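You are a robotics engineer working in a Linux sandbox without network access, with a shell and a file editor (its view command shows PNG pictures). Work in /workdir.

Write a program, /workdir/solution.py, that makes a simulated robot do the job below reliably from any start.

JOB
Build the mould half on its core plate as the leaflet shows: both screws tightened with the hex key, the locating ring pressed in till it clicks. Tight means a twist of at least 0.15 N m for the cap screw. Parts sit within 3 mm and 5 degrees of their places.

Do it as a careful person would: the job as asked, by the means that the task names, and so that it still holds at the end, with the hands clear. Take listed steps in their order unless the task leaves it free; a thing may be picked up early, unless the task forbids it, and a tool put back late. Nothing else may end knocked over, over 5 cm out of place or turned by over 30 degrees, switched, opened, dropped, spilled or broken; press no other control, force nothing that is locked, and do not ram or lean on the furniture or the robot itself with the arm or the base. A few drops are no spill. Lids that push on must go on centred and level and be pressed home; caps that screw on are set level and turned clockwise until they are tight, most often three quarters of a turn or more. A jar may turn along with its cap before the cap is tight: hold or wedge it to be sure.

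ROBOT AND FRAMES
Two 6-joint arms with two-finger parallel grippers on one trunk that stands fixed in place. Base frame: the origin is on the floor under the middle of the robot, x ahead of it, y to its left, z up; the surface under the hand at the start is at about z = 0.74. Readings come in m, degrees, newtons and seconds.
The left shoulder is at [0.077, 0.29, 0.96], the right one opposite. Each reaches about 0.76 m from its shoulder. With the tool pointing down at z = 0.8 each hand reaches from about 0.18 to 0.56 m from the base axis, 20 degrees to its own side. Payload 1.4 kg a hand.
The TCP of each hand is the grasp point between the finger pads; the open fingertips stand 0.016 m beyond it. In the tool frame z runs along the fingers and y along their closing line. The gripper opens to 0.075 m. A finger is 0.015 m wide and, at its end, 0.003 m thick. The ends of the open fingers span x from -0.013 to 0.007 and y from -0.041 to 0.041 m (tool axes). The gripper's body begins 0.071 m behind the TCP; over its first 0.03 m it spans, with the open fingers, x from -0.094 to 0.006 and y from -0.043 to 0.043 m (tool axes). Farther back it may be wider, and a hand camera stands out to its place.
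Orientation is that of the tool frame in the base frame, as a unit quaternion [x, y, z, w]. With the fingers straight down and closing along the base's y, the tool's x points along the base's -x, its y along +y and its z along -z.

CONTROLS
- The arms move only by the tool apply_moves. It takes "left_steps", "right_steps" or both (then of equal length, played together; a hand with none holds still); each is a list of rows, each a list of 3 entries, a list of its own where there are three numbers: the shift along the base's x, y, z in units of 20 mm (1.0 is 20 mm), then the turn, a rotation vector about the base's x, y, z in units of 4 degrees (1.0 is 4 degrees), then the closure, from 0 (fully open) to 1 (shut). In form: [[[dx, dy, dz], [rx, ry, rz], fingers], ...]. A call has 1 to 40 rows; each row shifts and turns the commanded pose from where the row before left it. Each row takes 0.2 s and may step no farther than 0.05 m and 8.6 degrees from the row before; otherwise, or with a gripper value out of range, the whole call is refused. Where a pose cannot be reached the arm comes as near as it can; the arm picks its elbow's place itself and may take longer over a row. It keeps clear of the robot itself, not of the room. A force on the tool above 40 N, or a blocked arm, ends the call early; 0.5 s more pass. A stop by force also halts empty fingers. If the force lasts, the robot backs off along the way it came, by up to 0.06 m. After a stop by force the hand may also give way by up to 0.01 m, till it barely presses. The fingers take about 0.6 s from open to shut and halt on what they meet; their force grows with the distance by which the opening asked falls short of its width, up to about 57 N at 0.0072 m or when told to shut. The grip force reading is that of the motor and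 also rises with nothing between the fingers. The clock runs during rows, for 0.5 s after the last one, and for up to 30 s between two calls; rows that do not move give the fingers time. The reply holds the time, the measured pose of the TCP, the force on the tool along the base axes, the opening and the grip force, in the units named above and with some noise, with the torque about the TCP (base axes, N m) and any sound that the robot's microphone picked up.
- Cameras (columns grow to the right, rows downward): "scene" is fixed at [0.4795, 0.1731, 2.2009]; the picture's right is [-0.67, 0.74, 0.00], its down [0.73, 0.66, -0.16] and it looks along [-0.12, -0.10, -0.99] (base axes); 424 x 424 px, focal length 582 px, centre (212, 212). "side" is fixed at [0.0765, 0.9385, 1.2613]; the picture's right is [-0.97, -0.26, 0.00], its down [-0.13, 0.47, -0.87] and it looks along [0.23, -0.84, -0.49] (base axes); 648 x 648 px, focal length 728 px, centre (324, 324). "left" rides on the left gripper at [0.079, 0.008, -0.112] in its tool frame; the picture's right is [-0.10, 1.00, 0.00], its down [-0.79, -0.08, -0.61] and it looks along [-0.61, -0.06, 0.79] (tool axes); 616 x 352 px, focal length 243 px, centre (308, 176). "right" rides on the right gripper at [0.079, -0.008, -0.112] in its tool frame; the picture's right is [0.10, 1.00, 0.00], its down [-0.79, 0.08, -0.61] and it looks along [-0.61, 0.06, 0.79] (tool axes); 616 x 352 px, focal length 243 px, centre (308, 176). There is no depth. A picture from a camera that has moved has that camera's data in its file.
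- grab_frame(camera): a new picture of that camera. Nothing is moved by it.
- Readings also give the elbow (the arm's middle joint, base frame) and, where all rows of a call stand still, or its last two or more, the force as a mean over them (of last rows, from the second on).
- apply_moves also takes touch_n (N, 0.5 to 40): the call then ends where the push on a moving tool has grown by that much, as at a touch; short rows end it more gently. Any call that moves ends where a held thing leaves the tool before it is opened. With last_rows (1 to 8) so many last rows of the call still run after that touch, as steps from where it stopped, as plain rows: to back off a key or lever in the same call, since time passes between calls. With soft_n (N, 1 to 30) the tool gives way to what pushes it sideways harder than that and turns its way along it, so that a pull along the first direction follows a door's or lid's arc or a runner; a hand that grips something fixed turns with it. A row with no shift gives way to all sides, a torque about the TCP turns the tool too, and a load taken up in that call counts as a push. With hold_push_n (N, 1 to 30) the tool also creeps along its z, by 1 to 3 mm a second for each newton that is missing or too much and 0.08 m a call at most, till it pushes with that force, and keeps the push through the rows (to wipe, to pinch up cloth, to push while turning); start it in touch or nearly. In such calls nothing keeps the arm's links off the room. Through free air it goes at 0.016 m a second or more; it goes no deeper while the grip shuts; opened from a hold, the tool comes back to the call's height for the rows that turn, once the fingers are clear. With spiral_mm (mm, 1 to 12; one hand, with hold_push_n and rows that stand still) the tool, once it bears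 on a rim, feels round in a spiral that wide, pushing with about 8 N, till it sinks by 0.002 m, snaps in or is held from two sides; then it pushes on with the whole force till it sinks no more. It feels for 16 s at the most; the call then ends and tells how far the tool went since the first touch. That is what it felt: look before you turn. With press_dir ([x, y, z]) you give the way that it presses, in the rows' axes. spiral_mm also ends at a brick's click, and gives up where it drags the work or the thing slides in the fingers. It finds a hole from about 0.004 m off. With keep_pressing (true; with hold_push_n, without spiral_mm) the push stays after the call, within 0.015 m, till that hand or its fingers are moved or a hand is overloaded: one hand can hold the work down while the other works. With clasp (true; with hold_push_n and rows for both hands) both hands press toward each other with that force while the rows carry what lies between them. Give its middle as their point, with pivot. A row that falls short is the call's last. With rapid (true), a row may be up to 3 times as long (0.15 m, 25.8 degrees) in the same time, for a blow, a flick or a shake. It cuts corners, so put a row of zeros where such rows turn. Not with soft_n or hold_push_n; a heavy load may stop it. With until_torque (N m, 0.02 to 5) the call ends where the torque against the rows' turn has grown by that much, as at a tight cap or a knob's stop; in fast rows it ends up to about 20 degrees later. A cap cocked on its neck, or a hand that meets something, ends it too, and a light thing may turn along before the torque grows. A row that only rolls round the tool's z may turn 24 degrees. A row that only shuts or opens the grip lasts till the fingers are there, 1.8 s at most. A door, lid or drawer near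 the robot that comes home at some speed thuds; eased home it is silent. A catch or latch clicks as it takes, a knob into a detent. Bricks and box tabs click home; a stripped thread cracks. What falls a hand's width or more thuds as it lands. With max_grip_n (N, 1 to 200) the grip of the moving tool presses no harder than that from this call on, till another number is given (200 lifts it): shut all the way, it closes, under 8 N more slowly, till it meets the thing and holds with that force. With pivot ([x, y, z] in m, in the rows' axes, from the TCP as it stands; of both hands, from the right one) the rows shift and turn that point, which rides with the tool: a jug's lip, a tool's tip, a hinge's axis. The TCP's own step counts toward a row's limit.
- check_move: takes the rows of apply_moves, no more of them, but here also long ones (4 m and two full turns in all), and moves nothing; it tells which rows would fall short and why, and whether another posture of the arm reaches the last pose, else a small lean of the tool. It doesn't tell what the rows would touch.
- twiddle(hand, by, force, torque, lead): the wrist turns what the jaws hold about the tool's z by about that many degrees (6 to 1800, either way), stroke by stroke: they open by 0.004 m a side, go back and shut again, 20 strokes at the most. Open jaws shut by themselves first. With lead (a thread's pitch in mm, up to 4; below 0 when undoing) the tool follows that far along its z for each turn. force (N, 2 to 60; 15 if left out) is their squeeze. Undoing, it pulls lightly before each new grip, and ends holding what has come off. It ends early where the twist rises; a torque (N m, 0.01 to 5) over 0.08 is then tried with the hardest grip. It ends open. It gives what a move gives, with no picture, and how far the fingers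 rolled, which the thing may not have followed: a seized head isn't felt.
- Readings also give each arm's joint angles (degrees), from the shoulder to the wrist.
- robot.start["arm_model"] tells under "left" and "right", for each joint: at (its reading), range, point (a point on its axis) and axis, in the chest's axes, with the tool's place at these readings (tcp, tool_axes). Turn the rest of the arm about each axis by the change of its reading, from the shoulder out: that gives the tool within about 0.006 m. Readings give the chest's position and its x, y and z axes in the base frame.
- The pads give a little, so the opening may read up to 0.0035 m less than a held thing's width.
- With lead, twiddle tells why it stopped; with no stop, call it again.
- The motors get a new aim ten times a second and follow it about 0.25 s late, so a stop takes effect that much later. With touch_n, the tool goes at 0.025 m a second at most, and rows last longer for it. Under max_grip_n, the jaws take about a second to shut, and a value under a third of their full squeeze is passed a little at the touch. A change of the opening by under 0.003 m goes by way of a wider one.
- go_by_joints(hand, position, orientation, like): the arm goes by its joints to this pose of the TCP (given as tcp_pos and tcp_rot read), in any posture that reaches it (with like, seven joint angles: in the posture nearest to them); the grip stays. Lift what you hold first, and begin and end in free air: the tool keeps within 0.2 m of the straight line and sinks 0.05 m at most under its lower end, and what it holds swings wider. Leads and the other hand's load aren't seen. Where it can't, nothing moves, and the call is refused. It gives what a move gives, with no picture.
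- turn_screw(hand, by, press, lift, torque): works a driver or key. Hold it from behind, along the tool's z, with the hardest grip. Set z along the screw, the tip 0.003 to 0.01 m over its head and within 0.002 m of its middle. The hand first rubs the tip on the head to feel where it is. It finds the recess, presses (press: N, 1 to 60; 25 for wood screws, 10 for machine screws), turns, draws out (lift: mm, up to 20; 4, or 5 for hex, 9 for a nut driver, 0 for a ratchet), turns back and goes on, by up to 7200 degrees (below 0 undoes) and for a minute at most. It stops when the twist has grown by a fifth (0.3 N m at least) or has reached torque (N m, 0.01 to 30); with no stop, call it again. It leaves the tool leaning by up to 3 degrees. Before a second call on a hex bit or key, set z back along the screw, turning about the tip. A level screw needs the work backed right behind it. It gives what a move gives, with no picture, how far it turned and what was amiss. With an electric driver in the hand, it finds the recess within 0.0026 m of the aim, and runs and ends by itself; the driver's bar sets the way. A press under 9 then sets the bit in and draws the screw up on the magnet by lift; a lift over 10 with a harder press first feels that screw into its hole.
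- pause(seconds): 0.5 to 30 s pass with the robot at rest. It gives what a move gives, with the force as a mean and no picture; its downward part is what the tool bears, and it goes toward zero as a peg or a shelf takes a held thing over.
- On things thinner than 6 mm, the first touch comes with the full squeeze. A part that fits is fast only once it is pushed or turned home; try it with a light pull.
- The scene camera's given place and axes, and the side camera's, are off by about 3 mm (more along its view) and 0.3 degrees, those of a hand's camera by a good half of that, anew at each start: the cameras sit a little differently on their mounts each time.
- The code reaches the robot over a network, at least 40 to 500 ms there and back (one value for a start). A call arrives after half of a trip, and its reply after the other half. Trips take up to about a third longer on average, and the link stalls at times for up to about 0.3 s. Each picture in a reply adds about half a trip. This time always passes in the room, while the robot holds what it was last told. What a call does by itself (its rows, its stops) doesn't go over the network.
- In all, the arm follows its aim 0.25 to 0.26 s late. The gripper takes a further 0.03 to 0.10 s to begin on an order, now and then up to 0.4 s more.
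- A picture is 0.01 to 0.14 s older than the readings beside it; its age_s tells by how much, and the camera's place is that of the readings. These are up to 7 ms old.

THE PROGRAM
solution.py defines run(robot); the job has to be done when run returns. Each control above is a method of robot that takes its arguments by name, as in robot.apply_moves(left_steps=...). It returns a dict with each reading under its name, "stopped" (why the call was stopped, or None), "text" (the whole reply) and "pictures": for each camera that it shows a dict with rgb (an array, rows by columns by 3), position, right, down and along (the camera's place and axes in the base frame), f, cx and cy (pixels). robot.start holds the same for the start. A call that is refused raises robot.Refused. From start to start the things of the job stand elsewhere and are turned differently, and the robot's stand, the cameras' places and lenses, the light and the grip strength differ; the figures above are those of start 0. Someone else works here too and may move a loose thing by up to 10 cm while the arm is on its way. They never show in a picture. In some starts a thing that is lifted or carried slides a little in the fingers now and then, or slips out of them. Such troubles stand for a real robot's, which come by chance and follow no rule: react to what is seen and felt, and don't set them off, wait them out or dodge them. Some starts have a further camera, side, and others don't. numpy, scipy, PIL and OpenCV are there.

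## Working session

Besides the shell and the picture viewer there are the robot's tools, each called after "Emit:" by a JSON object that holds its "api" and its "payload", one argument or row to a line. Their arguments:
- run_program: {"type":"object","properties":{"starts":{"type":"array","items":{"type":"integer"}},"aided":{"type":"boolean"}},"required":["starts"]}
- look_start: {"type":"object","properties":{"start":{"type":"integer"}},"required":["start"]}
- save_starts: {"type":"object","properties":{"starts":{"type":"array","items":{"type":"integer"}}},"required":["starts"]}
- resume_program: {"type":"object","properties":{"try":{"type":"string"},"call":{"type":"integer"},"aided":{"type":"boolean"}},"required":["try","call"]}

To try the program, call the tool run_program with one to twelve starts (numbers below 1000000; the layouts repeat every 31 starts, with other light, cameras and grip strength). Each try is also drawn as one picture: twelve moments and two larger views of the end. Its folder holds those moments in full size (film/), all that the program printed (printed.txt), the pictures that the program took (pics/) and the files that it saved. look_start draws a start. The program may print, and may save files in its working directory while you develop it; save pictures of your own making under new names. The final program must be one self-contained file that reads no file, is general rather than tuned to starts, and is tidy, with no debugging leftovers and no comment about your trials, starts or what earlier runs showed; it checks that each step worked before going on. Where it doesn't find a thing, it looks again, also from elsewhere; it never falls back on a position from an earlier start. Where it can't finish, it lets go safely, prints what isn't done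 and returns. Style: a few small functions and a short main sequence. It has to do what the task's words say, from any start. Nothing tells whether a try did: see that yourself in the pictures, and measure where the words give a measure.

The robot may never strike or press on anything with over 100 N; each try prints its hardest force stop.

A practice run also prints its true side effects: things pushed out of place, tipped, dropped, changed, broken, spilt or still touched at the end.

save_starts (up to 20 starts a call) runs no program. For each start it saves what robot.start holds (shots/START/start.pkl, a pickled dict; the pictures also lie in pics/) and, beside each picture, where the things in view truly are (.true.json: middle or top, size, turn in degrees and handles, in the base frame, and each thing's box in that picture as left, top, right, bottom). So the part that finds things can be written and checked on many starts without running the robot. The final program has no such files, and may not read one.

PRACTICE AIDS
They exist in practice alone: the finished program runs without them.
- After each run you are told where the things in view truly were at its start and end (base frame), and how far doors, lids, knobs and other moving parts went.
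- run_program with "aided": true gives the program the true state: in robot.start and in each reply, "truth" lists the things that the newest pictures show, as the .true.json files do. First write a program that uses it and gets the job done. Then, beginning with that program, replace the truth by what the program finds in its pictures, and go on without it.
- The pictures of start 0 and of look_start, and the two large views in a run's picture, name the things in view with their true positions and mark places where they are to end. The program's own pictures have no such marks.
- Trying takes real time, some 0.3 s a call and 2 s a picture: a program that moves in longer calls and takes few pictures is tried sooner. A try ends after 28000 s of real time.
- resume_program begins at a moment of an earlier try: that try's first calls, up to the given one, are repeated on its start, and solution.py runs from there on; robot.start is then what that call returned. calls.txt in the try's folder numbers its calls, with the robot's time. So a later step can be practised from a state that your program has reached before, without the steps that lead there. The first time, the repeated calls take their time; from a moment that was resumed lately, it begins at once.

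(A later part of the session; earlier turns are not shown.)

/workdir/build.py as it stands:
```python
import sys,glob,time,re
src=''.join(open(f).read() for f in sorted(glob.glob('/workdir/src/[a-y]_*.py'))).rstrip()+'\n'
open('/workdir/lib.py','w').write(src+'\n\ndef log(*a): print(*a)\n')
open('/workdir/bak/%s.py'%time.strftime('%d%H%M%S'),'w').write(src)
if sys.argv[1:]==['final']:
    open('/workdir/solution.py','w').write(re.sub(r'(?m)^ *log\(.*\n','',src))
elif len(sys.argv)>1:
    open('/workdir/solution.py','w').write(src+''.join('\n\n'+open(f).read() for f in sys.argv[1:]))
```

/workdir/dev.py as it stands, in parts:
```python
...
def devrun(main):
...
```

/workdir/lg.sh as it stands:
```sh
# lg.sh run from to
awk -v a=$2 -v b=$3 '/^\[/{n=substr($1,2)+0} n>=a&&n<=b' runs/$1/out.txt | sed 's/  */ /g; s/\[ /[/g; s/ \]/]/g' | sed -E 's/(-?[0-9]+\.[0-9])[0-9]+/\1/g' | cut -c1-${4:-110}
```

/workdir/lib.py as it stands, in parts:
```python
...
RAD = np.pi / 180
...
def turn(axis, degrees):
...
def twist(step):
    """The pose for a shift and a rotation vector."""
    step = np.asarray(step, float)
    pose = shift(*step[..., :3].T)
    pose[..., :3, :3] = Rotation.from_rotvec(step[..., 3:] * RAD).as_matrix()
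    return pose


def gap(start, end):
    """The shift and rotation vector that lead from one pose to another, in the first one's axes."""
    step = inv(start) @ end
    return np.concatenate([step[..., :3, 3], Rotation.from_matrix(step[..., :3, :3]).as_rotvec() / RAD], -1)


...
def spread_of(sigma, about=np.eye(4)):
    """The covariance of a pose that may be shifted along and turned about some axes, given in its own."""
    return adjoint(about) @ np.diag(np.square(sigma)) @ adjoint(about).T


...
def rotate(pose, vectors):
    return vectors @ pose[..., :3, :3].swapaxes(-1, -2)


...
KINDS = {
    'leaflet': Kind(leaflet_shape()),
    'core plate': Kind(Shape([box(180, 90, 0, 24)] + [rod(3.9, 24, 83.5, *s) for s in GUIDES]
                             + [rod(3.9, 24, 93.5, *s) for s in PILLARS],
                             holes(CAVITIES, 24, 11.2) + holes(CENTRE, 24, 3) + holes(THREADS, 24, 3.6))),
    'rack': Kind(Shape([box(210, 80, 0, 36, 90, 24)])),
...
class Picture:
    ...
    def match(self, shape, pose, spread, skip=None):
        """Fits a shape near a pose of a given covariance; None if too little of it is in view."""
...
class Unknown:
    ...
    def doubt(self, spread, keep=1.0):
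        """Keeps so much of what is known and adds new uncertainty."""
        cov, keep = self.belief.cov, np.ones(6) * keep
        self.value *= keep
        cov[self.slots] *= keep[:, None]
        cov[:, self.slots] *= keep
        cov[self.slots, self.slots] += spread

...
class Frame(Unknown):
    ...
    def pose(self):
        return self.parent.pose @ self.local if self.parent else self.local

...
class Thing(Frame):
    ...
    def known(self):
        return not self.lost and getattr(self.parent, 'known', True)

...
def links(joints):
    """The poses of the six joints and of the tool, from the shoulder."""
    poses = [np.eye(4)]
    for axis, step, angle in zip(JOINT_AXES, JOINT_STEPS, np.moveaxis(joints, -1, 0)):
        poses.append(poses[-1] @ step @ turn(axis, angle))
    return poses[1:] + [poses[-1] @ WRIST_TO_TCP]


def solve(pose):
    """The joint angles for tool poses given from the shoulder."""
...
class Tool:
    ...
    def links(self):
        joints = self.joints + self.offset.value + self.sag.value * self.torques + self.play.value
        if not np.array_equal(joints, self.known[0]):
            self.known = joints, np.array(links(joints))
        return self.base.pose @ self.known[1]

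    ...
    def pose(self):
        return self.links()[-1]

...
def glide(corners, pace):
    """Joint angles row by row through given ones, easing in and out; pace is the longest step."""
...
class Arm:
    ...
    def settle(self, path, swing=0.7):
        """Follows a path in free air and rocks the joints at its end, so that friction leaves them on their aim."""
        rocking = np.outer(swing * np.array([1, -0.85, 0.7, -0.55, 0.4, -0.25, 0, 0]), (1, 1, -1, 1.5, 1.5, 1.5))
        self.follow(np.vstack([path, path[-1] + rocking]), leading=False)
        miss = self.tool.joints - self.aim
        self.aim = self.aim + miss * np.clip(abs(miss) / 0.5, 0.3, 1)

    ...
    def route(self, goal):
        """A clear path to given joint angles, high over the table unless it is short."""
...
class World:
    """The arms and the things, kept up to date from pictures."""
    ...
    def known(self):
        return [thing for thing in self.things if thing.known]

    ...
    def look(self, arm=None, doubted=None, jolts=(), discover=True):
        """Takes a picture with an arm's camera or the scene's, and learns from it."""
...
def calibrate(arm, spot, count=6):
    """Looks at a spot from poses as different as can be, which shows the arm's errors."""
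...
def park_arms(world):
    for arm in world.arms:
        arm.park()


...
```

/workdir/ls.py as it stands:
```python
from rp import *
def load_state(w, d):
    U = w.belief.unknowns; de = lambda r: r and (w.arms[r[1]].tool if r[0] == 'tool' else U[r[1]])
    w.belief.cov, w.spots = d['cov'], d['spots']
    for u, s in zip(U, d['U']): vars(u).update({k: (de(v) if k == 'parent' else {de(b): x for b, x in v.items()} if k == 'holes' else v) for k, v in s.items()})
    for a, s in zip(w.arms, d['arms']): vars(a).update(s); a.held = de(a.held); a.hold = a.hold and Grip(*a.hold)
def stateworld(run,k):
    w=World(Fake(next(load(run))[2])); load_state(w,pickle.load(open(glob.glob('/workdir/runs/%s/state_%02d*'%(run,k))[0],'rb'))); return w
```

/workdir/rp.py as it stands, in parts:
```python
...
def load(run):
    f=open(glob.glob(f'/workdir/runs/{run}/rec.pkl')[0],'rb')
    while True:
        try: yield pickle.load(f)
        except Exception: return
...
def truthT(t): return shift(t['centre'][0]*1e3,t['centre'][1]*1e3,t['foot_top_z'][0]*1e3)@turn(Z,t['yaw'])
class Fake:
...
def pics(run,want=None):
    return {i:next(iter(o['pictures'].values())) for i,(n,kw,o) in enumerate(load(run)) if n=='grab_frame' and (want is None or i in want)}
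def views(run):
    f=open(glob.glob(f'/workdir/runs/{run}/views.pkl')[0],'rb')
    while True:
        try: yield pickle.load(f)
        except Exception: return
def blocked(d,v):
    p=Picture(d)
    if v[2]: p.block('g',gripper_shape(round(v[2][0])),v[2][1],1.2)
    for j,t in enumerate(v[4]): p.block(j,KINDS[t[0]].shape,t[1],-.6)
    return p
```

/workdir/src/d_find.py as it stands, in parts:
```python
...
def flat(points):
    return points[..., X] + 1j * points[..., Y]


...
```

```bash
cd /workdir; cat > fp.py <<'EOF'
"""fp.py run hand nmax: free per-picture true tool poses against the recorded map"""
from ls import *
lib.log=lambda *a:0
def free(run,hand,nmax):
    V={v[0]:v for v in views(run) if v[0]<=nmax and v[1]==hand}; P=pics(run,V); w=World(Fake(next(load(run))[2])); arm=w.arms[hand=='right']; out=[]
    T=w.robot.start['truth']; core=truthT(T[0]); R=pickle.load(open(f'/tmp/rb_{run}.pkl','rb'))[hand=='right']; mount=arm.mount@twist(R[18:24])
    for n,v in V.items():
        p=blocked(P[n],v); c=[(j,t) for j,t in enumerate(v[4]) if t[0]=='core plate']
        if not c: continue
        j,t=c[0]; m=p.match(KINDS[t[0]].shape,t[1],spread_of((3,3,3,1,1,1)),j)
        if not m or m.share<.5 or m.support<.6: continue
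        M=t[1]@twist(m.step); C=min((core,core@turn(Z,180)),key=lambda C:norm(gap(C,v[3]@M)))
        true=C@inv(M)@inv(mount); read=p.told@inv(arm.mount); S=inv(arm.tool.shoulder); q=solve(S@read)
        out.append(np.r_[n,q,solve(S@true)-q,rotate(turn(Z,-q[0]),(true-read)[:3,3]),rotate(turn(Z,-q[0]),Rotation.from_matrix((true@inv(read))[:3,:3]).as_rotvec()/RAD)])
    return np.array(out)
if __name__=='__main__':
  for a in sys.argv[1:]:
    run,hand=a.split(':'); O=free(run,hand,600); O=O[np.argsort(O[:,3])]; print(a); last=None
    for o in O:
        if last is None or abs(o-last)[1:7].max()>25: last=o; print('%4d q %4d %3d %3d %3d %4d %4d dq %5.1f %5.1f %5.1f %5.1f %5.1f %5.1f  d %5.1f %5.1f %5.1f r %4.1f %4.1f %4.1f'%tuple(o))
EOF
python fp.py 010_start14:left 011_start25:left 011_start23:left
```

```text
010_start14:left
  18 q  -37  30  74  69    0    0 dq  -2.8  -5.1   6.5  -7.8  -0.9  -0.5  d   5.5 -16.9   3.8 r  0.6 -6.3 -2.2
   6 q  -48  33  75  40    0    0 dq  -2.7  -5.2   8.1  -9.4  -1.2  -0.1  d   3.1 -20.5  11.0 r  0.8 -6.6 -2.0
  30 q   -3  11 100  74    0   -1 dq  -0.3  -6.2   5.8  -6.8  -0.3   1.6  d   1.7   0.7  -1.6 r  0.2 -7.2 -1.9
  10 q  -25  18 101  34   33   41 dq  -2.5  -5.5   5.9  -7.3  -1.7  -0.2  d  -1.0 -13.4  13.7 r  1.3 -6.9 -1.5
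  12 q  -66  16 102  33  -31  -40 dq  -3.8  -3.2   4.1  -5.9  -1.7  -1.6  d   7.4 -24.2   9.7 r  0.6 -6.0 -1.8
   8 q  -45   3 120  16    1    0 dq  -3.7  -4.9   4.6  -6.2  -2.1  -0.6  d   0.6 -19.4  16.3 r  0.9 -6.5 -1.8
011_start25:left
  18 q  -37  33  69  71    2    0 dq  -3.1  -5.9   8.6  -9.4  -2.5  -2.2  d   4.2 -16.1   0.5 r  2.0 -6.7 -0.6
  87 q  -40  39  73  59   18   54 dq  -3.0  -5.6   8.9 -10.3  -2.5  -2.1  d   3.8 -17.1   2.3 r  1.9 -6.4 -0.6
 108 q  -37  29  98  58    2  -65 dq  -3.5  -5.0   6.6  -8.4  -2.5  -2.6  d   2.7 -14.6  -2.1 r  2.4 -6.7 -1.1
  32 q  -36  12  98  75    2    2 dq  -3.5  -5.3   5.4  -7.1  -2.0  -2.6  d   4.5 -11.9  -3.3 r  2.0 -7.0 -1.0
  30 q   -4  13  98  75    2    0 dq  -0.9  -5.9   5.8  -7.1  -2.3  -0.1  d   3.2   2.6  -2.2 r  2.2 -7.3 -1.0
  99 q  -37  31 101  54    2  -65 dq  -3.4  -4.8   6.7  -8.7  -2.5  -2.6  d   3.1 -13.1  -2.8 r  2.4 -6.8 -1.0
  10 q   64 -15 133  70   31   90 dq   6.1  -1.3   0.6  -2.2  -2.1   8.5  d  16.8  24.0  -2.2 r  1.6 -7.0 -1.5
  16 q   30  -9 135  52   14   56 dq   3.0  -5.0   2.5  -3.6  -1.7   4.2  d  10.4  17.0   4.9 r  2.1 -7.1 -1.0
011_start23:left
 119 q  -15  42  69  46   24   51 dq  -0.1   0.2  -0.1   0.3  -0.6  -2.4  d  -2.7  -0.2  -1.8 r -0.2  1.4  2.2
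  20 q   -5  30  73  64    0    3 dq  -0.1  -0.2   0.2  -0.1  -0.6  -2.5  d  -0.3  -0.6   0.3 r  0.1 -0.1  2.5
  18 q  -39  28  75  63    0    4 dq  -0.3  -0.6   1.1  -0.5  -1.0  -2.6  d  -2.7  -1.4  -0.9 r  0.4  0.0  2.4
   8 q   20  -6 113  77   29  108 dq   0.7  -0.3  -1.6   2.3  -1.1  -1.8  d  -3.7   6.3   7.1 r  1.2  1.4  2.2
  10 q  -60  -7 113  77  -29  -94 dq  -1.3   0.6  -0.8   1.4  -1.1  -4.8  d   2.5  -1.5   2.3 r  1.4 -1.2  2.8
 136 q  -24  15 119   0    2    3 dq   0.1  -0.3   0.9  -0.7  -0.5  -2.3  d  -2.4   0.5  -1.5 r -1.2 -0.0  2.1
```

```bash
cd /workdir; cat > x_probe.py <<'EOF'
def main(robot):
    w = World(robot); w.look(); park_arms(w); w.look()
    for a in w.arms:
        calibrate(a, w.core.pose[:3, 3], 7); t = a.tool
        print(a.name, 'offset', t.offset.value, 'base', gap(t.shoulder, t.base.local))
        swing = np.angle(flat((w.core.pose - t.shoulder)[:3, 3])) / RAD
        for e in (80, 60, 52, 45, 40, 35, 30, 25, 21):
            lean = 74 - e / 2; q = np.array([swing, lean, e, min(172 - lean - e, 84), 0, 0])
            a.settle(a.route(q) if e == 80 else glide([a.aim, q], 8))
            t.play.doubt(spread_of((0.3, 3, 3, 3, .3, .3))); w.look(a, discover=False)
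            true, read = inv(t.shoulder) @ t.pose, links(t.joints)[-1]; keep = t.play.value.copy(); t.play.value[:] = 0; model = inv(t.shoulder) @ t.pose; t.play.value[:] = keep
            R = turn(Z, -swing)
            print('E q', t.joints[:4].round(1), 'dq', (solve(true) - t.joints)[1:4].round(1), 'model dq', (solve(model) - t.joints)[1:4].round(1), 'true-model', rotate(R, (true - model)[:3, 3]).round(1), gap(model, true)[4].round(1), sum(bool(x.seen) for x in w.known()))
run = devrun(main)
EOF
python build.py dev.py x_probe.py
```

```text
(no output)
```

Emit:
{"api": "run_program", "payload": {
  "starts": [14,25,7],
  "aided": true
}}

```text
start 14: the program ran to its end; ended at 138 s after 69 calls; force stops 0; side effects: none; picture: runs/013_start14/film.png
truly, at the start (base frame, m): core plate middle [0.444, -0.133, 0.787], turned -1.0 degrees; support plate middle [0.429, 0.386, 0.745], turned 25.0 degrees; pin retainer middle [0.301, 0.004, 0.746], turned -167.0 degrees; ejector plate middle [0.479, 0.088, 0.744], turned 86.0 degrees; clamp plate middle [0.271, -0.144, 0.746], turned -92.0 degrees; core insert middle [0.267, -0.464, 0.751], turned -118.0 degrees; ejector pin middle [0.409, -0.226, 0.78], turned -89.0 degrees; core insert middle [0.582, -0.342, 0.751], turned 96.0 degrees; ejector pin middle [0.41, -0.271, 0.78], turned -89.0 degrees; core insert middle [0.361, -0.323, 0.751], turned -124.0 degrees; ejector pin middle [0.41, -0.316, 0.78], turned -89.0 degrees; core insert middle [0.329, -0.577, 0.751], turned 71.0 degrees; ejector pin middle [0.411, -0.361, 0.78], turned -89.0 degrees; sprue puller middle [0.412, -0.406, 0.774], turned -89.0 degrees; return spring middle [0.249, 0.121, 0.753], turned -45.0 degrees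; spacer block middle [0.379, 0.16, 0.771], turned -132.0 degrees
truly, at the end (base frame, m): core plate middle [0.444, -0.133, 0.787], turned -1.0 degrees; support plate middle [0.429, 0.386, 0.745], turned 25.0 degrees; pin retainer middle [0.301, 0.004, 0.746], turned -167.0 degrees; ejector plate middle [0.479, 0.088, 0.744], turned 86.0 degrees; clamp plate middle [0.271, -0.144, 0.746], turned -92.0 degrees; core insert middle [0.267, -0.464, 0.751], turned -118.0 degrees; ejector pin middle [0.409, -0.226, 0.78], turned -89.0 degrees; core insert middle [0.582, -0.342, 0.751], turned 96.0 degrees; ejector pin middle [0.41, -0.271, 0.78], turned -89.0 degrees; core insert middle [0.361, -0.323, 0.751], turned -124.0 degrees; ejector pin middle [0.41, -0.316, 0.78], turned -89.0 degrees; core insert middle [0.329, -0.577, 0.751], turned 71.0 degrees; ejector pin middle [0.411, -0.361, 0.78], turned -89.0 degrees; sprue puller middle [0.412, -0.406, 0.774], turned -89.0 degrees; return spring middle [0.249, 0.121, 0.753], turned -45.0 degrees; spacer block middle [0.379, 0.16, 0.771], turned -132.0 degrees

start 25: the program ran to its end; ended at 155 s after 69 calls; force stops 0; side effects: none; picture: runs/013_start25/film.png
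truly, at the start (base frame, m): core plate middle [0.358, -0.095, 0.787], turned -98.0 degrees; support plate middle [0.243, 0.408, 0.745], turned -79.0 degrees; pin retainer middle [0.34, 0.198, 0.746], turned -89.0 degrees; ejector plate middle [0.461, 0.15, 0.744], turned 68.0 degrees; clamp plate middle [0.232, -0.08, 0.746], turned -86.0 degrees; core insert middle [0.215, -0.231, 0.751], turned 161.0 degrees; ejector pin middle [0.38, -0.239, 0.78], turned -84.0 degrees; core insert middle [0.264, -0.396, 0.751], turned 157.0 degrees; ejector pin middle [0.385, -0.284, 0.78], turned -84.0 degrees; core insert middle [0.256, -0.294, 0.751], turned 26.0 degrees; ejector pin middle [0.39, -0.329, 0.78], turned -84.0 degrees; core insert middle [0.187, -0.408, 0.751], turned -127.0 degrees; ejector pin middle [0.394, -0.374, 0.78], turned -84.0 degrees; sprue puller middle [0.399, -0.418, 0.774], turned -84.0 degrees; return spring middle [0.37, 0.309, 0.753], turned -160.0 degrees; spacer block middle [0.459, 0.347, 0.771], turned -5.0 degrees
truly, at the end (base frame, m): core plate middle [0.358, -0.095, 0.787], turned -98.0 degrees; support plate middle [0.243, 0.408, 0.745], turned -79.0 degrees; pin retainer middle [0.34, 0.198, 0.746], turned -89.0 degrees; ejector plate middle [0.461, 0.15, 0.744], turned 68.0 degrees; clamp plate middle [0.232, -0.08, 0.746], turned -86.0 degrees; core insert middle [0.215, -0.231, 0.751], turned 161.0 degrees; ejector pin middle [0.38, -0.239, 0.78], turned -84.0 degrees; core insert middle [0.264, -0.396, 0.751], turned 157.0 degrees; ejector pin middle [0.385, -0.284, 0.78], turned -84.0 degrees; core insert middle [0.256, -0.294, 0.751], turned 26.0 degrees; ejector pin middle [0.39, -0.329, 0.78], turned -84.0 degrees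; core insert middle [0.187, -0.408, 0.751], turned -127.0 degrees; ejector pin middle [0.394, -0.374, 0.78], turned -84.0 degrees; sprue puller middle [0.399, -0.418, 0.774], turned -84.0 degrees; return spring middle [0.37, 0.309, 0.753], turned -160.0 degrees; spacer block middle [0.459, 0.347, 0.771], turned -5.0 degrees

start 7: the program ran to its end; ended at 135 s after 69 calls; force stops 0; side effects: none; picture: runs/013_start7/film.png
truly, at the start (base frame, m): core plate middle [0.443, -0.08, 0.787], turned 8.0 degrees; support plate middle [0.342, 0.178, 0.745], turned -82.0 degrees; pin retainer middle [0.522, 0.431, 0.746], turned -132.0 degrees; ejector plate middle [0.497, 0.089, 0.744], turned -153.0 degrees; clamp plate middle [0.287, -0.022, 0.746], turned -86.0 degrees; core insert middle [0.219, -0.05, 0.751], turned -46.0 degrees; ejector pin middle [0.419, -0.238, 0.78], turned -98.0 degrees; core insert middle [0.225, -0.232, 0.751], turned 114.0 degrees; ejector pin middle [0.413, -0.282, 0.78], turned -98.0 degrees; core insert middle [0.644, -0.318, 0.751], turned 123.0 degrees; ejector pin middle [0.407, -0.327, 0.78], turned -98.0 degrees; core insert middle [0.266, -0.422, 0.751], turned 158.0 degrees; ejector pin middle [0.401, -0.371, 0.78], turned -98.0 degrees; sprue puller middle [0.395, -0.416, 0.774], turned -98.0 degrees; return spring middle [0.458, 0.258, 0.753], turned -7.0 degrees; spacer block middle [0.481, 0.188, 0.771], turned -13.0 degrees
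truly, at the end (base frame, m): core plate middle [0.443, -0.08, 0.787], turned 8.0 degrees; support plate middle [0.342, 0.178, 0.745], turned -82.0 degrees; pin retainer middle [0.522, 0.431, 0.746], turned -132.0 degrees; ejector plate middle [0.497, 0.089, 0.744], turned -153.0 degrees; clamp plate middle [0.287, -0.022, 0.746], turned -86.0 degrees; core insert middle [0.219, -0.05, 0.751], turned -46.0 degrees; ejector pin middle [0.419, -0.238, 0.78], turned -98.0 degrees; core insert middle [0.225, -0.232, 0.751], turned 114.0 degrees; ejector pin middle [0.413, -0.282, 0.78], turned -98.0 degrees; core insert middle [0.644, -0.318, 0.751], turned 123.0 degrees; ejector pin middle [0.407, -0.327, 0.78], turned -98.0 degrees; core insert middle [0.266, -0.422, 0.751], turned 158.0 degrees; ejector pin middle [0.401, -0.371, 0.78], turned -98.0 degrees; sprue puller middle [0.395, -0.416, 0.774], turned -98.0 degrees; return spring middle [0.458, 0.258, 0.753], turned -7.0 degrees; spacer block middle [0.481, 0.188, 0.771], turned -13.0 degrees
```

```bash
cd /workdir; for s in 14 25 7; do grep -v "found" runs/013_start$s/out.txt | sed 's/  */ /g; s/model dq/m/; s/true-model/d/' | cut -c1-130; done
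```

```text
[8] LOST core plate [0.11 0.98 6.71]
[8] LOST rack [ 0.08 0.55 10.69]
[8] LOST pin retainer [ 0.24 0.96 39.45]
[8] LOST clamp plate [ 0.21 0.94 10.92]
[10] LOST leaflet
left offset [-0.78 -0.25 0.1 -6.71 0.21 1.01] base [-21.35 0.42 4.34 0.05 -0.7 -0. ]
E q [-48.7 33.9 79.6 58.4] dq [-3.7 5. -7.6] m [-3.5 4.7 -7.4] d [-0.2 -0.5 0.2] -0.1 8
E q [-48.8 43.9 59.9 68. ] dq [-4.2 6.6 -8.5] m [-4. 6.3 -8.3] d [-0.2 -0.3 -0.1] -0.1 8
E q [-48.7 47.8 52. 72.1] dq [-4.8 7.9 -9.3] m [-4.5 7.3 -8.9] d [-0.5 -0.1 -0.1] -0.2 9
E q [-48.7 51.6 44.7 75.6] dq [ -5.4 9.3 -10.1] m [-5.1 8.6 -9.6] d [-0.7 -0.1 -0.6] -0.1 10
E q [-48.7 54.3 39.3 78.4] dq [ -6.1 10.8 -10.7] m [ -5.6 9.8 -10.2] d [-1.2 0.2 -0.7] 0.0 10
E q [-48.6 55.9 36.1 79.9] dq [ -6.7 12.1 -11.4] m [ -6.1 10.7 -10.7] d [-1.8 -0.2 -0.9] 0.0 10
E q [-48.6 59.3 30.1 82.9] dq [ -8.5 15.8 -13.1] m [ -7.3 13.2 -12. ] d [-3.7 0.4 -1.6] 0.2 10
E q [-48.6 62.5 23.1 85. ] dq [-10.6 20.3 -15. ] m [ -9.6 18.1 -14.5] d [-5.1 0.8 -2. ] 0.8 9
E q [-48.6 61.3 25.2 81.8] dq [-10.3 19.5 -14.7] m [ -9.1 17. -13.9] d [-4.9 0. -1.9] 0.6 8
right offset [-0.73 0.91 -0.43 0.28 -1.89 2.93] base [ 2.09 -6.29 -1.17 0.08 -1.16 -0.01]
E q [23. 34.1 80.1 58.2] dq [-0. 0.3 0.2] m [-0.2 0.4 0.2] d [ 0.2 0.2 -0.7] 0.1 10
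E q [23. 43.9 60. 67.9] dq [-0.2 0.5 0. ] m [-0.2 0.5 0.1] d [ 0.1 -0.3 -0.9] 0.0 7
E q [23.1 48.1 52. 71.9] dq [-0.3 0.9 -0.2] m [-0.3 0.6 0.1] d [-0.1 -0.4 -0.9] -0.0 5
E q [23.1 51.6 44.6 75.7] dq [-0.6 1.5 -0.6] m [-0.3 0.7 0. ] d [-0.2 -0.2 -1.4] -0.1 5
E q [23. 53.8 40.3 77.7] dq [-0.5 1.3 -0.4] m [-0.4 0.8 -0. ] d [-0.1 -0.5 -1.2] -0.0 5
E q [23. 56.5 34.9 80.5] dq [-0.6 1.4 -0.5] m [-0.5 0.9 -0.1] d [ 0.1 -0.6 -1.4] -0.0 5
E q [22.9 58.8 31.6 82.3] dq [-0.5 1.4 -0.6] m [-0.5 1. -0.2] d [ 0.3 -0. -1.7] 0.0 5
E q [22.9 61.6 24. 84.6] dq [-0.9 2. -0.7] m [-0.8 1.6 -0.5] d [ 0.2 -0.1 -1.2] 0.0 5
E q [23. 63.1 21.6 83.8] dq [-0.7 1.7 -0.6] m [-0.9 1.9 -0.6] d [ 0.4 -0.9 -1.3] 0.0 5
END calls 69 real 72 cpu 11
[6] jolt return spring [-4.8 2.44 1.13 0. -0.01 -0.22] [0.44 0.55]
[12] jolt return spring [-5.92 3.41 3.1 0. -0. -0.05] [0.41 0.6 ]
[12] LOST return spring [0.6 1. 0.97]
left offset [-0.7 0.3 -0.69 -6.58 -1.6 -0.29] base [-37.21 6.12 3.16 0.06 -0.38 -0.01]
E q [-53.4 33.5 80.1 57.9] dq [-5.3 7.7 -8.6] m [-5.2 7.9 -8.8] d [0.2 0.3 1.1] 0.0 10
E q [-53.3 44.1 59.4 68.3] dq [ -6.7 11.3 -10.9] m [ -6.4 10.9 -10.6] d [-0.4 -0.2 0.3] -0.2 11
E q [-53.3 47.8 52.8 71.7] dq [ -7.4 12.8 -11.7] m [ -7.1 12.4 -11.4] d [-0.2 0.6 0. ] -0.2 12
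E q [-53.4 51.6 44.6 75.6] dq [ -8.7 15.6 -13.1] m [ -8.1 14.6 -12.5] d [-1.2 -0.2 -0. ] -0.2 12
E q [-53.3 53.7 40.6 77.6] dq [ -9.5 17.3 -14. ] m [ -8.8 16. -13.3] d [-1.7 -0.1 -0.3] -0.1 12
E q [-53.3 56.9 34.5 80.6] dq [-11.3 20.9 -15.8] m [-10.2 18.8 -14.8] d [-3.1 -0.2 -0.3] -0.1 12
E q [-53.3 59.5 29. 83.4] dq [-13.1 24.8 -17.6] m [-11.8 22.2 -16.6] d [-4.7 0.4 -1.3] 0.3 12
E q [-53.3 62.9 22.4 85.3] dq [-15.1 29.1 -19.1] m [-14.5 27.7 -19.4] d [-6.4 0.6 -2.2] 1.2 12
E q [-53.3 63.2 21.8 83.5] dq [-15.9 30.7 -19.9] m [-15. 28.7 -19.9] d [-7.2 0.4 -2.3] 1.1 12
right offset [ 0.42 -0.06 0.13 2.77 0.25 -2.78] base [ 6.7 1.78 -2.74 0.3 -0.57 0. ]
E q [35.3 34.2 79.7 58.3] dq [ 1.1 -1.3 3.2] m [ 1.1 -1.4 3.2] d [-0.3 -0.5 -0.4] 0.1 3
E q [35.4 44.2 59.7 68. ] dq [ 1.4 -1.7 3.4] m [ 1.5 -2.2 3.7] d [-0.7 -0.8 -1.4] 0.1 4
E q [35.4 48.1 52.2 72. ] dq [ 1.7 -2.4 3.9] m [ 1.7 -2.8 4. ] d [-0.7 -0.7 -1.1] 0.2 4
E q [35.4 51.4 45.1 75.3] dq [ 2. -3.1 4.3] m [ 2.1 -3.5 4.4] d [-1. -0. -0.9] 0.2 4
E q [35.3 54. 40. 77.9] dq [ 2.1 -3.5 4.6] m [ 2.5 -4.4 4.9] d [-1.6 -0. -0.4] 0.2 4
E q [35.4 56.1 35.8 80. ] dq [ 2.2 -3.6 4.7] m [ 3.1 -5.6 5.5] d [-2.1 0.1 -0.7] 0.2 4
E q [35.4 59.4 29.4 81.8] dq [ 1.7 -2.9 4.3] m [ 4.9 -9.4 7.4] d [-3.2 -0.5 -0.9] 0.2 3
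E q [35.3 61.3 25.7 81.2] dq [ 1.3 -1.9 3.6] m [ 6.2 -12. 8.8] d [-2.5 -0.7 -1.4] -0.0 3
E q [35.4 63.2 20.9 80.3] dq [ 2.8 -4.7 5.1] m [ 3.8 -7.1 6.4] d [-1.8 -1. -2.4] 0.1 3
END calls 69 real 75 cpu 9
left offset [-1.07 0.47 0.32 3.32 -2.99 2.65] base [18.64 -2.88 -0.42 -0.23 -1.08 -0.01]
E q [-44.8 33.9 80.4 57.6] dq [ 3.4 -5. 5.4] m [ 3.5 -5.1 5.5] d [ 0.3 -0.2 0.5] -0.2 6
E q [-44.8 43.8 60.5 67.7] dq [ 4.8 -7.7 6.9] m [ 4.8 -7.7 6.9] d [ 0. 0.2 -0.1] 0.0 5
E q [-44.9 47.9 52.3 71.8] dq [ 5.6 -9.5 7.9] m [ 5.8 -9.9 8.1] d [-0.4 -0.2 -0.2] -0.0 4
E q [-44.8 51.2 45.4 75.2] dq [ 6.8 -11.9 9.1] m [ 7.6 -13.5 9.9] d [-1.1 0.3 -0.3] -0.0 4
E q [-44.7 53.7 40. 78. ] dq [ 8.5 -15.4 10.9] m [ 12.1 -22.8 14.7] d [-2. -0.2 -0.7] 0.0 4
E q [-44.7 55.9 37.1 79.2] dq [ 10.6 -19.5 13. ] m [ 12.4 -23.3 15. ] d [-2.9 -0.4 -1.4] 0.1 4
E q [-44.9 58.6 30.5 77.5] dq [ 9.3 -16.7 11.4] m [ 9.2 -16.7 11.6] d [-3.1 0.3 -3.1] -0.0 5
E q [-44.8 60.1 27.7 76.1] dq [ 8. -13.9 9.9] m [ 7.8 -13.9 10.2] d [-4.4 1.1 -3.7] -0.0 6
E q [-44.8 59.6 29.9 76.9] dq [ 9. -16.1 10.7] m [ 8.9 -16.1 11.3] d [-3.4 0.4 -3.3] -0.4 5
right offset [-0.2 0.47 -0.13 -0.03 0.43 1.85] base [-1.33 2.72 -0.93 0.13 -0.92 -0. ]
E q [29.7 34. 79.7 58.3] dq [ 0.1 0.3 -0. ] m [-0.1 0.4 -0. ] d [ 0.1 -0. -0.7] 0.1 8
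E q [30. 44. 59.8 68.1] dq [ 0. 0.4 -0. ] m [-0. 0.4 -0. ] d [-0. -0.6 -0.2] 0.0 6
E q [30. 47.8 52.4 71.7] dq [-0.1 0.6 -0.3] m [-0. 0.4 -0. ] d [-0. 0.6 -0.8] -0.0 6
E q [30.1 51.4 45.2 75.2] dq [-0. 0.5 -0.1] m [-0. 0.4 -0. ] d [-0.1 -0.3 -0.6] 0.0 6
E q [29.9 53.7 40.2 78. ] dq [ 0.1 0.3 -0. ] m [-0. 0.4 -0. ] d [ 0.1 -0.1 -0.4] 0.0 6
E q [30. 57. 33.8 81.1] dq [ 0.3 -0. 0.2] m [-0. 0.4 -0. ] d [ 0.1 0.5 -0.5] 0.1 6
E q [29.9 58.2 31.7 82. ] dq [0.2 0.1 0.1] m [-0. 0.4 -0. ] d [-0. 0.5 -0.4] 0.1 6
E q [29.9 61. 26.9 83.1] dq [-0.1 0.7 -0.3] m [-0. 0.4 -0.1] d [-0.1 0.8 -0.9] 0.1 6
E q [30. 64.8 18.4 85.4] dq [-0.6 1.9 -0.8] m [-0.5 1.4 -0.5] d [-0.1 0.5 -1.1] 0.1 6
END calls 69 real 67 cpu 7
```

```bash
cd /workdir; ls; wc -l src/*; cat x_short.py; cat x_main.py; cat dev.py; cat build.py
```

```text
ba.py
bak
build.py
cal0.py
cm.py
corefits.pkl
cr.py
d2.py
dev.py
dims.py
ed.py
ev.sh
exlib.py
exlib2.py
fp.py
hs.py
kf.py
kin0.py
kv.py
ld.py
lf.py
lg.sh
lib.py
ls.py
mont.py
o1
oor.py
pics
rb.py
rd.py
rg.py
rp.py
runs
rv.py
sh.py
shots
sm.sh
sm2.sh
smoke.py
solution.py
src
st.py
start0
stats.py
t1.py
t10.py
t11.py
t12.py
t13.py
t14.py
t15.py
t16.py
t17.py
t18.py
t19.py
t2.py
t3.py
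t4.py
t5.py
t6.py
t7.py
t8.py
t9.py
tops.py
tw.py
v
views.pkl
views2.pkl
vis0.py
x_a.py
x_main.py
x_probe.py
x_short.py
x_survey.py
x_touch.py
  237 src/a_geometry.py
  156 src/b_vision.py
  232 src/c_belief.py
  100 src/d_find.py
   85 src/e_terrain.py
  170 src/f_arm.py
  254 src/g_world.py
  101 src/h_plan.py
  282 src/i_handle.py
  129 src/j_screw.py
   82 src/k_main.py
 1828 total
STACK = ('spacer block', 'clamp plate', 'cap screw')
_withstands = withstands; NW = [0]
def withstands(arm, foot):
    ok = _withstands(arm, foot); NW[0] += ok
    if ok and NW[0] == 2 and int(abs(arm.world.robot.start['left_tcp_pos'][0]) * 1e4) % 3 == 0:
        log('OVERTWIST')
        for angle in key_angle(arm, foot) + np.arange(3, 30, 2):
            sweep(arm, foot, [angle] * 3, 4)
            if abs(arm.reply[arm.name + '_moment'][Z]) > 1.5: break
    return ok
def save_state(w, step):
    U = w.belief.unknowns; ref = lambda p: None if p is None else ('tool', [a.tool for a in w.arms].index(p)) if isinstance(p, Tool) else ('u', U.index(p))
    d = dict(step=step, cov=w.belief.cov, spots=w.spots, arms=[{k: getattr(a, k) for k in ('aim', 'closure', 'bias')} | dict(held=ref(a.held), hold=a.hold and tuple(a.hold)) for a in w.arms],
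             U=[{k: (ref(v) if k == 'parent' else {ref(b): s for b, s in v.items()} if k == 'holes' else v) for k, v in vars(u).items() if k in ('value', 'local', 'parent', 'lost', 'fallen', 'fitted', 'holes')} for u in U])
    pickle.dump(d, open('state_%02d_%d.pkl' % (step, REC[0].n), 'wb'))
def load_state(w, d):
    U = w.belief.unknowns; de = lambda r: r and (w.arms[r[1]].tool if r[0] == 'tool' else U[r[1]])
    w.belief.cov, w.spots = d['cov'], d['spots']
    for u, s in zip(U, d['U']): vars(u).update({k: (de(v) if k == 'parent' else {de(b): x for b, x in v.items()} if k == 'holes' else v) for k, v in s.items()})
    for a, s in zip(w.arms, d['arms']): vars(a).update(s); a.held = de(a.held); a.hold = a.hold and Grip(*a.hold)
STATE = None
_persist = persist; STEP = [0]
def persist(w, *a):
    STEP[0] += 1
    if STATE and STEP[0] <= STATE['step']:
        if STEP[0] == 1: load_state(w, STATE)
        return True
    log('=== STEP', STEP[0], a[0].__name__, a[1] if len(a) > 1 and isinstance(a[1], str) else '', 't=%.0f' % max(x.reply['time'] for x in w.arms))
    ok = _persist(w, *a); save_state(w, STEP[0]); return ok
run = devrun(run)
import pickle, sys, time, traceback, os
np.set_printoptions(precision=2, suppress=True, linewidth=200)
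cv2.setNumThreads(1)
class Rec:
    """dev: records all calls"""
    def __init__(s, robot):
        s.r = robot; s.start = robot.start; s.Refused = robot.Refused; s.f = open('rec.pkl', 'wb'); s.n = 0; s.truth = robot.start.get('truth')
        pickle.dump(('start', {}, robot.start), s.f)
    def __getattr__(s, name):
        def call(**kw):
            out = getattr(s.r, name)(**kw); s.n += 1
            pickle.dump((name, kw, out), s.f); s.f.flush()
            if out.get('truth'): s.truth = out['truth']
            if s.n > CAP[0]: raise KeyboardInterrupt
            return out
        return call
def devrun(main):
    look = World.look
    def noted(w, arm=None, *a, **k):
        p = look(w, arm, *a, **k); cam = arm.camera if arm else w.overhead
        with open('views.pkl', 'ab') as f:
            pickle.dump((REC[0].n, arm and arm.name, arm and (arm.opening, inv(cam.pose) @ arm.tool.pose), cam.pose, [(t.name, inv(cam.pose) @ t.pose, bool(arm and t is arm.held), t.seen, t.match and t.match[2:], getattr(t.parent, 'name', None)) for t in w.known()]), f)
        return p
    World.look = noted
    def run(robot):
        keep = sys.stdout; sys.stdout = open('out.txt', 'w', buffering=1); t = time.time(); r = REC[0] = Rec(robot)
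        try: main(r)
        except BaseException: traceback.print_exc(file=sys.stdout)
        print('END calls', r.n, 'real %.0f cpu %.0f' % (time.time() - t, time.process_time()))
        sys.stdout = keep
    return run
REC = [None]; CAP = [1400]
def log(*a):
    print('[%d]' % (REC[0].n if REC[0] else 0), *a)
import sys,glob,time,re
src=''.join(open(f).read() for f in sorted(glob.glob('/workdir/src/[a-y]_*.py'))).rstrip()+'\n'
open('/workdir/lib.py','w').write(src+'\n\ndef log(*a): print(*a)\n')
open('/workdir/bak/%s.py'%time.strftime('%d%H%M%S'),'w').write(src)
if sys.argv[1:]==['final']:
    open('/workdir/solution.py','w').write(re.sub(r'(?m)^ *log\(.*\n','',src))
elif len(sys.argv)>1:
    open('/workdir/solution.py','w').write(src+''.join('\n\n'+open(f).read() for f in sys.argv[1:]))
```

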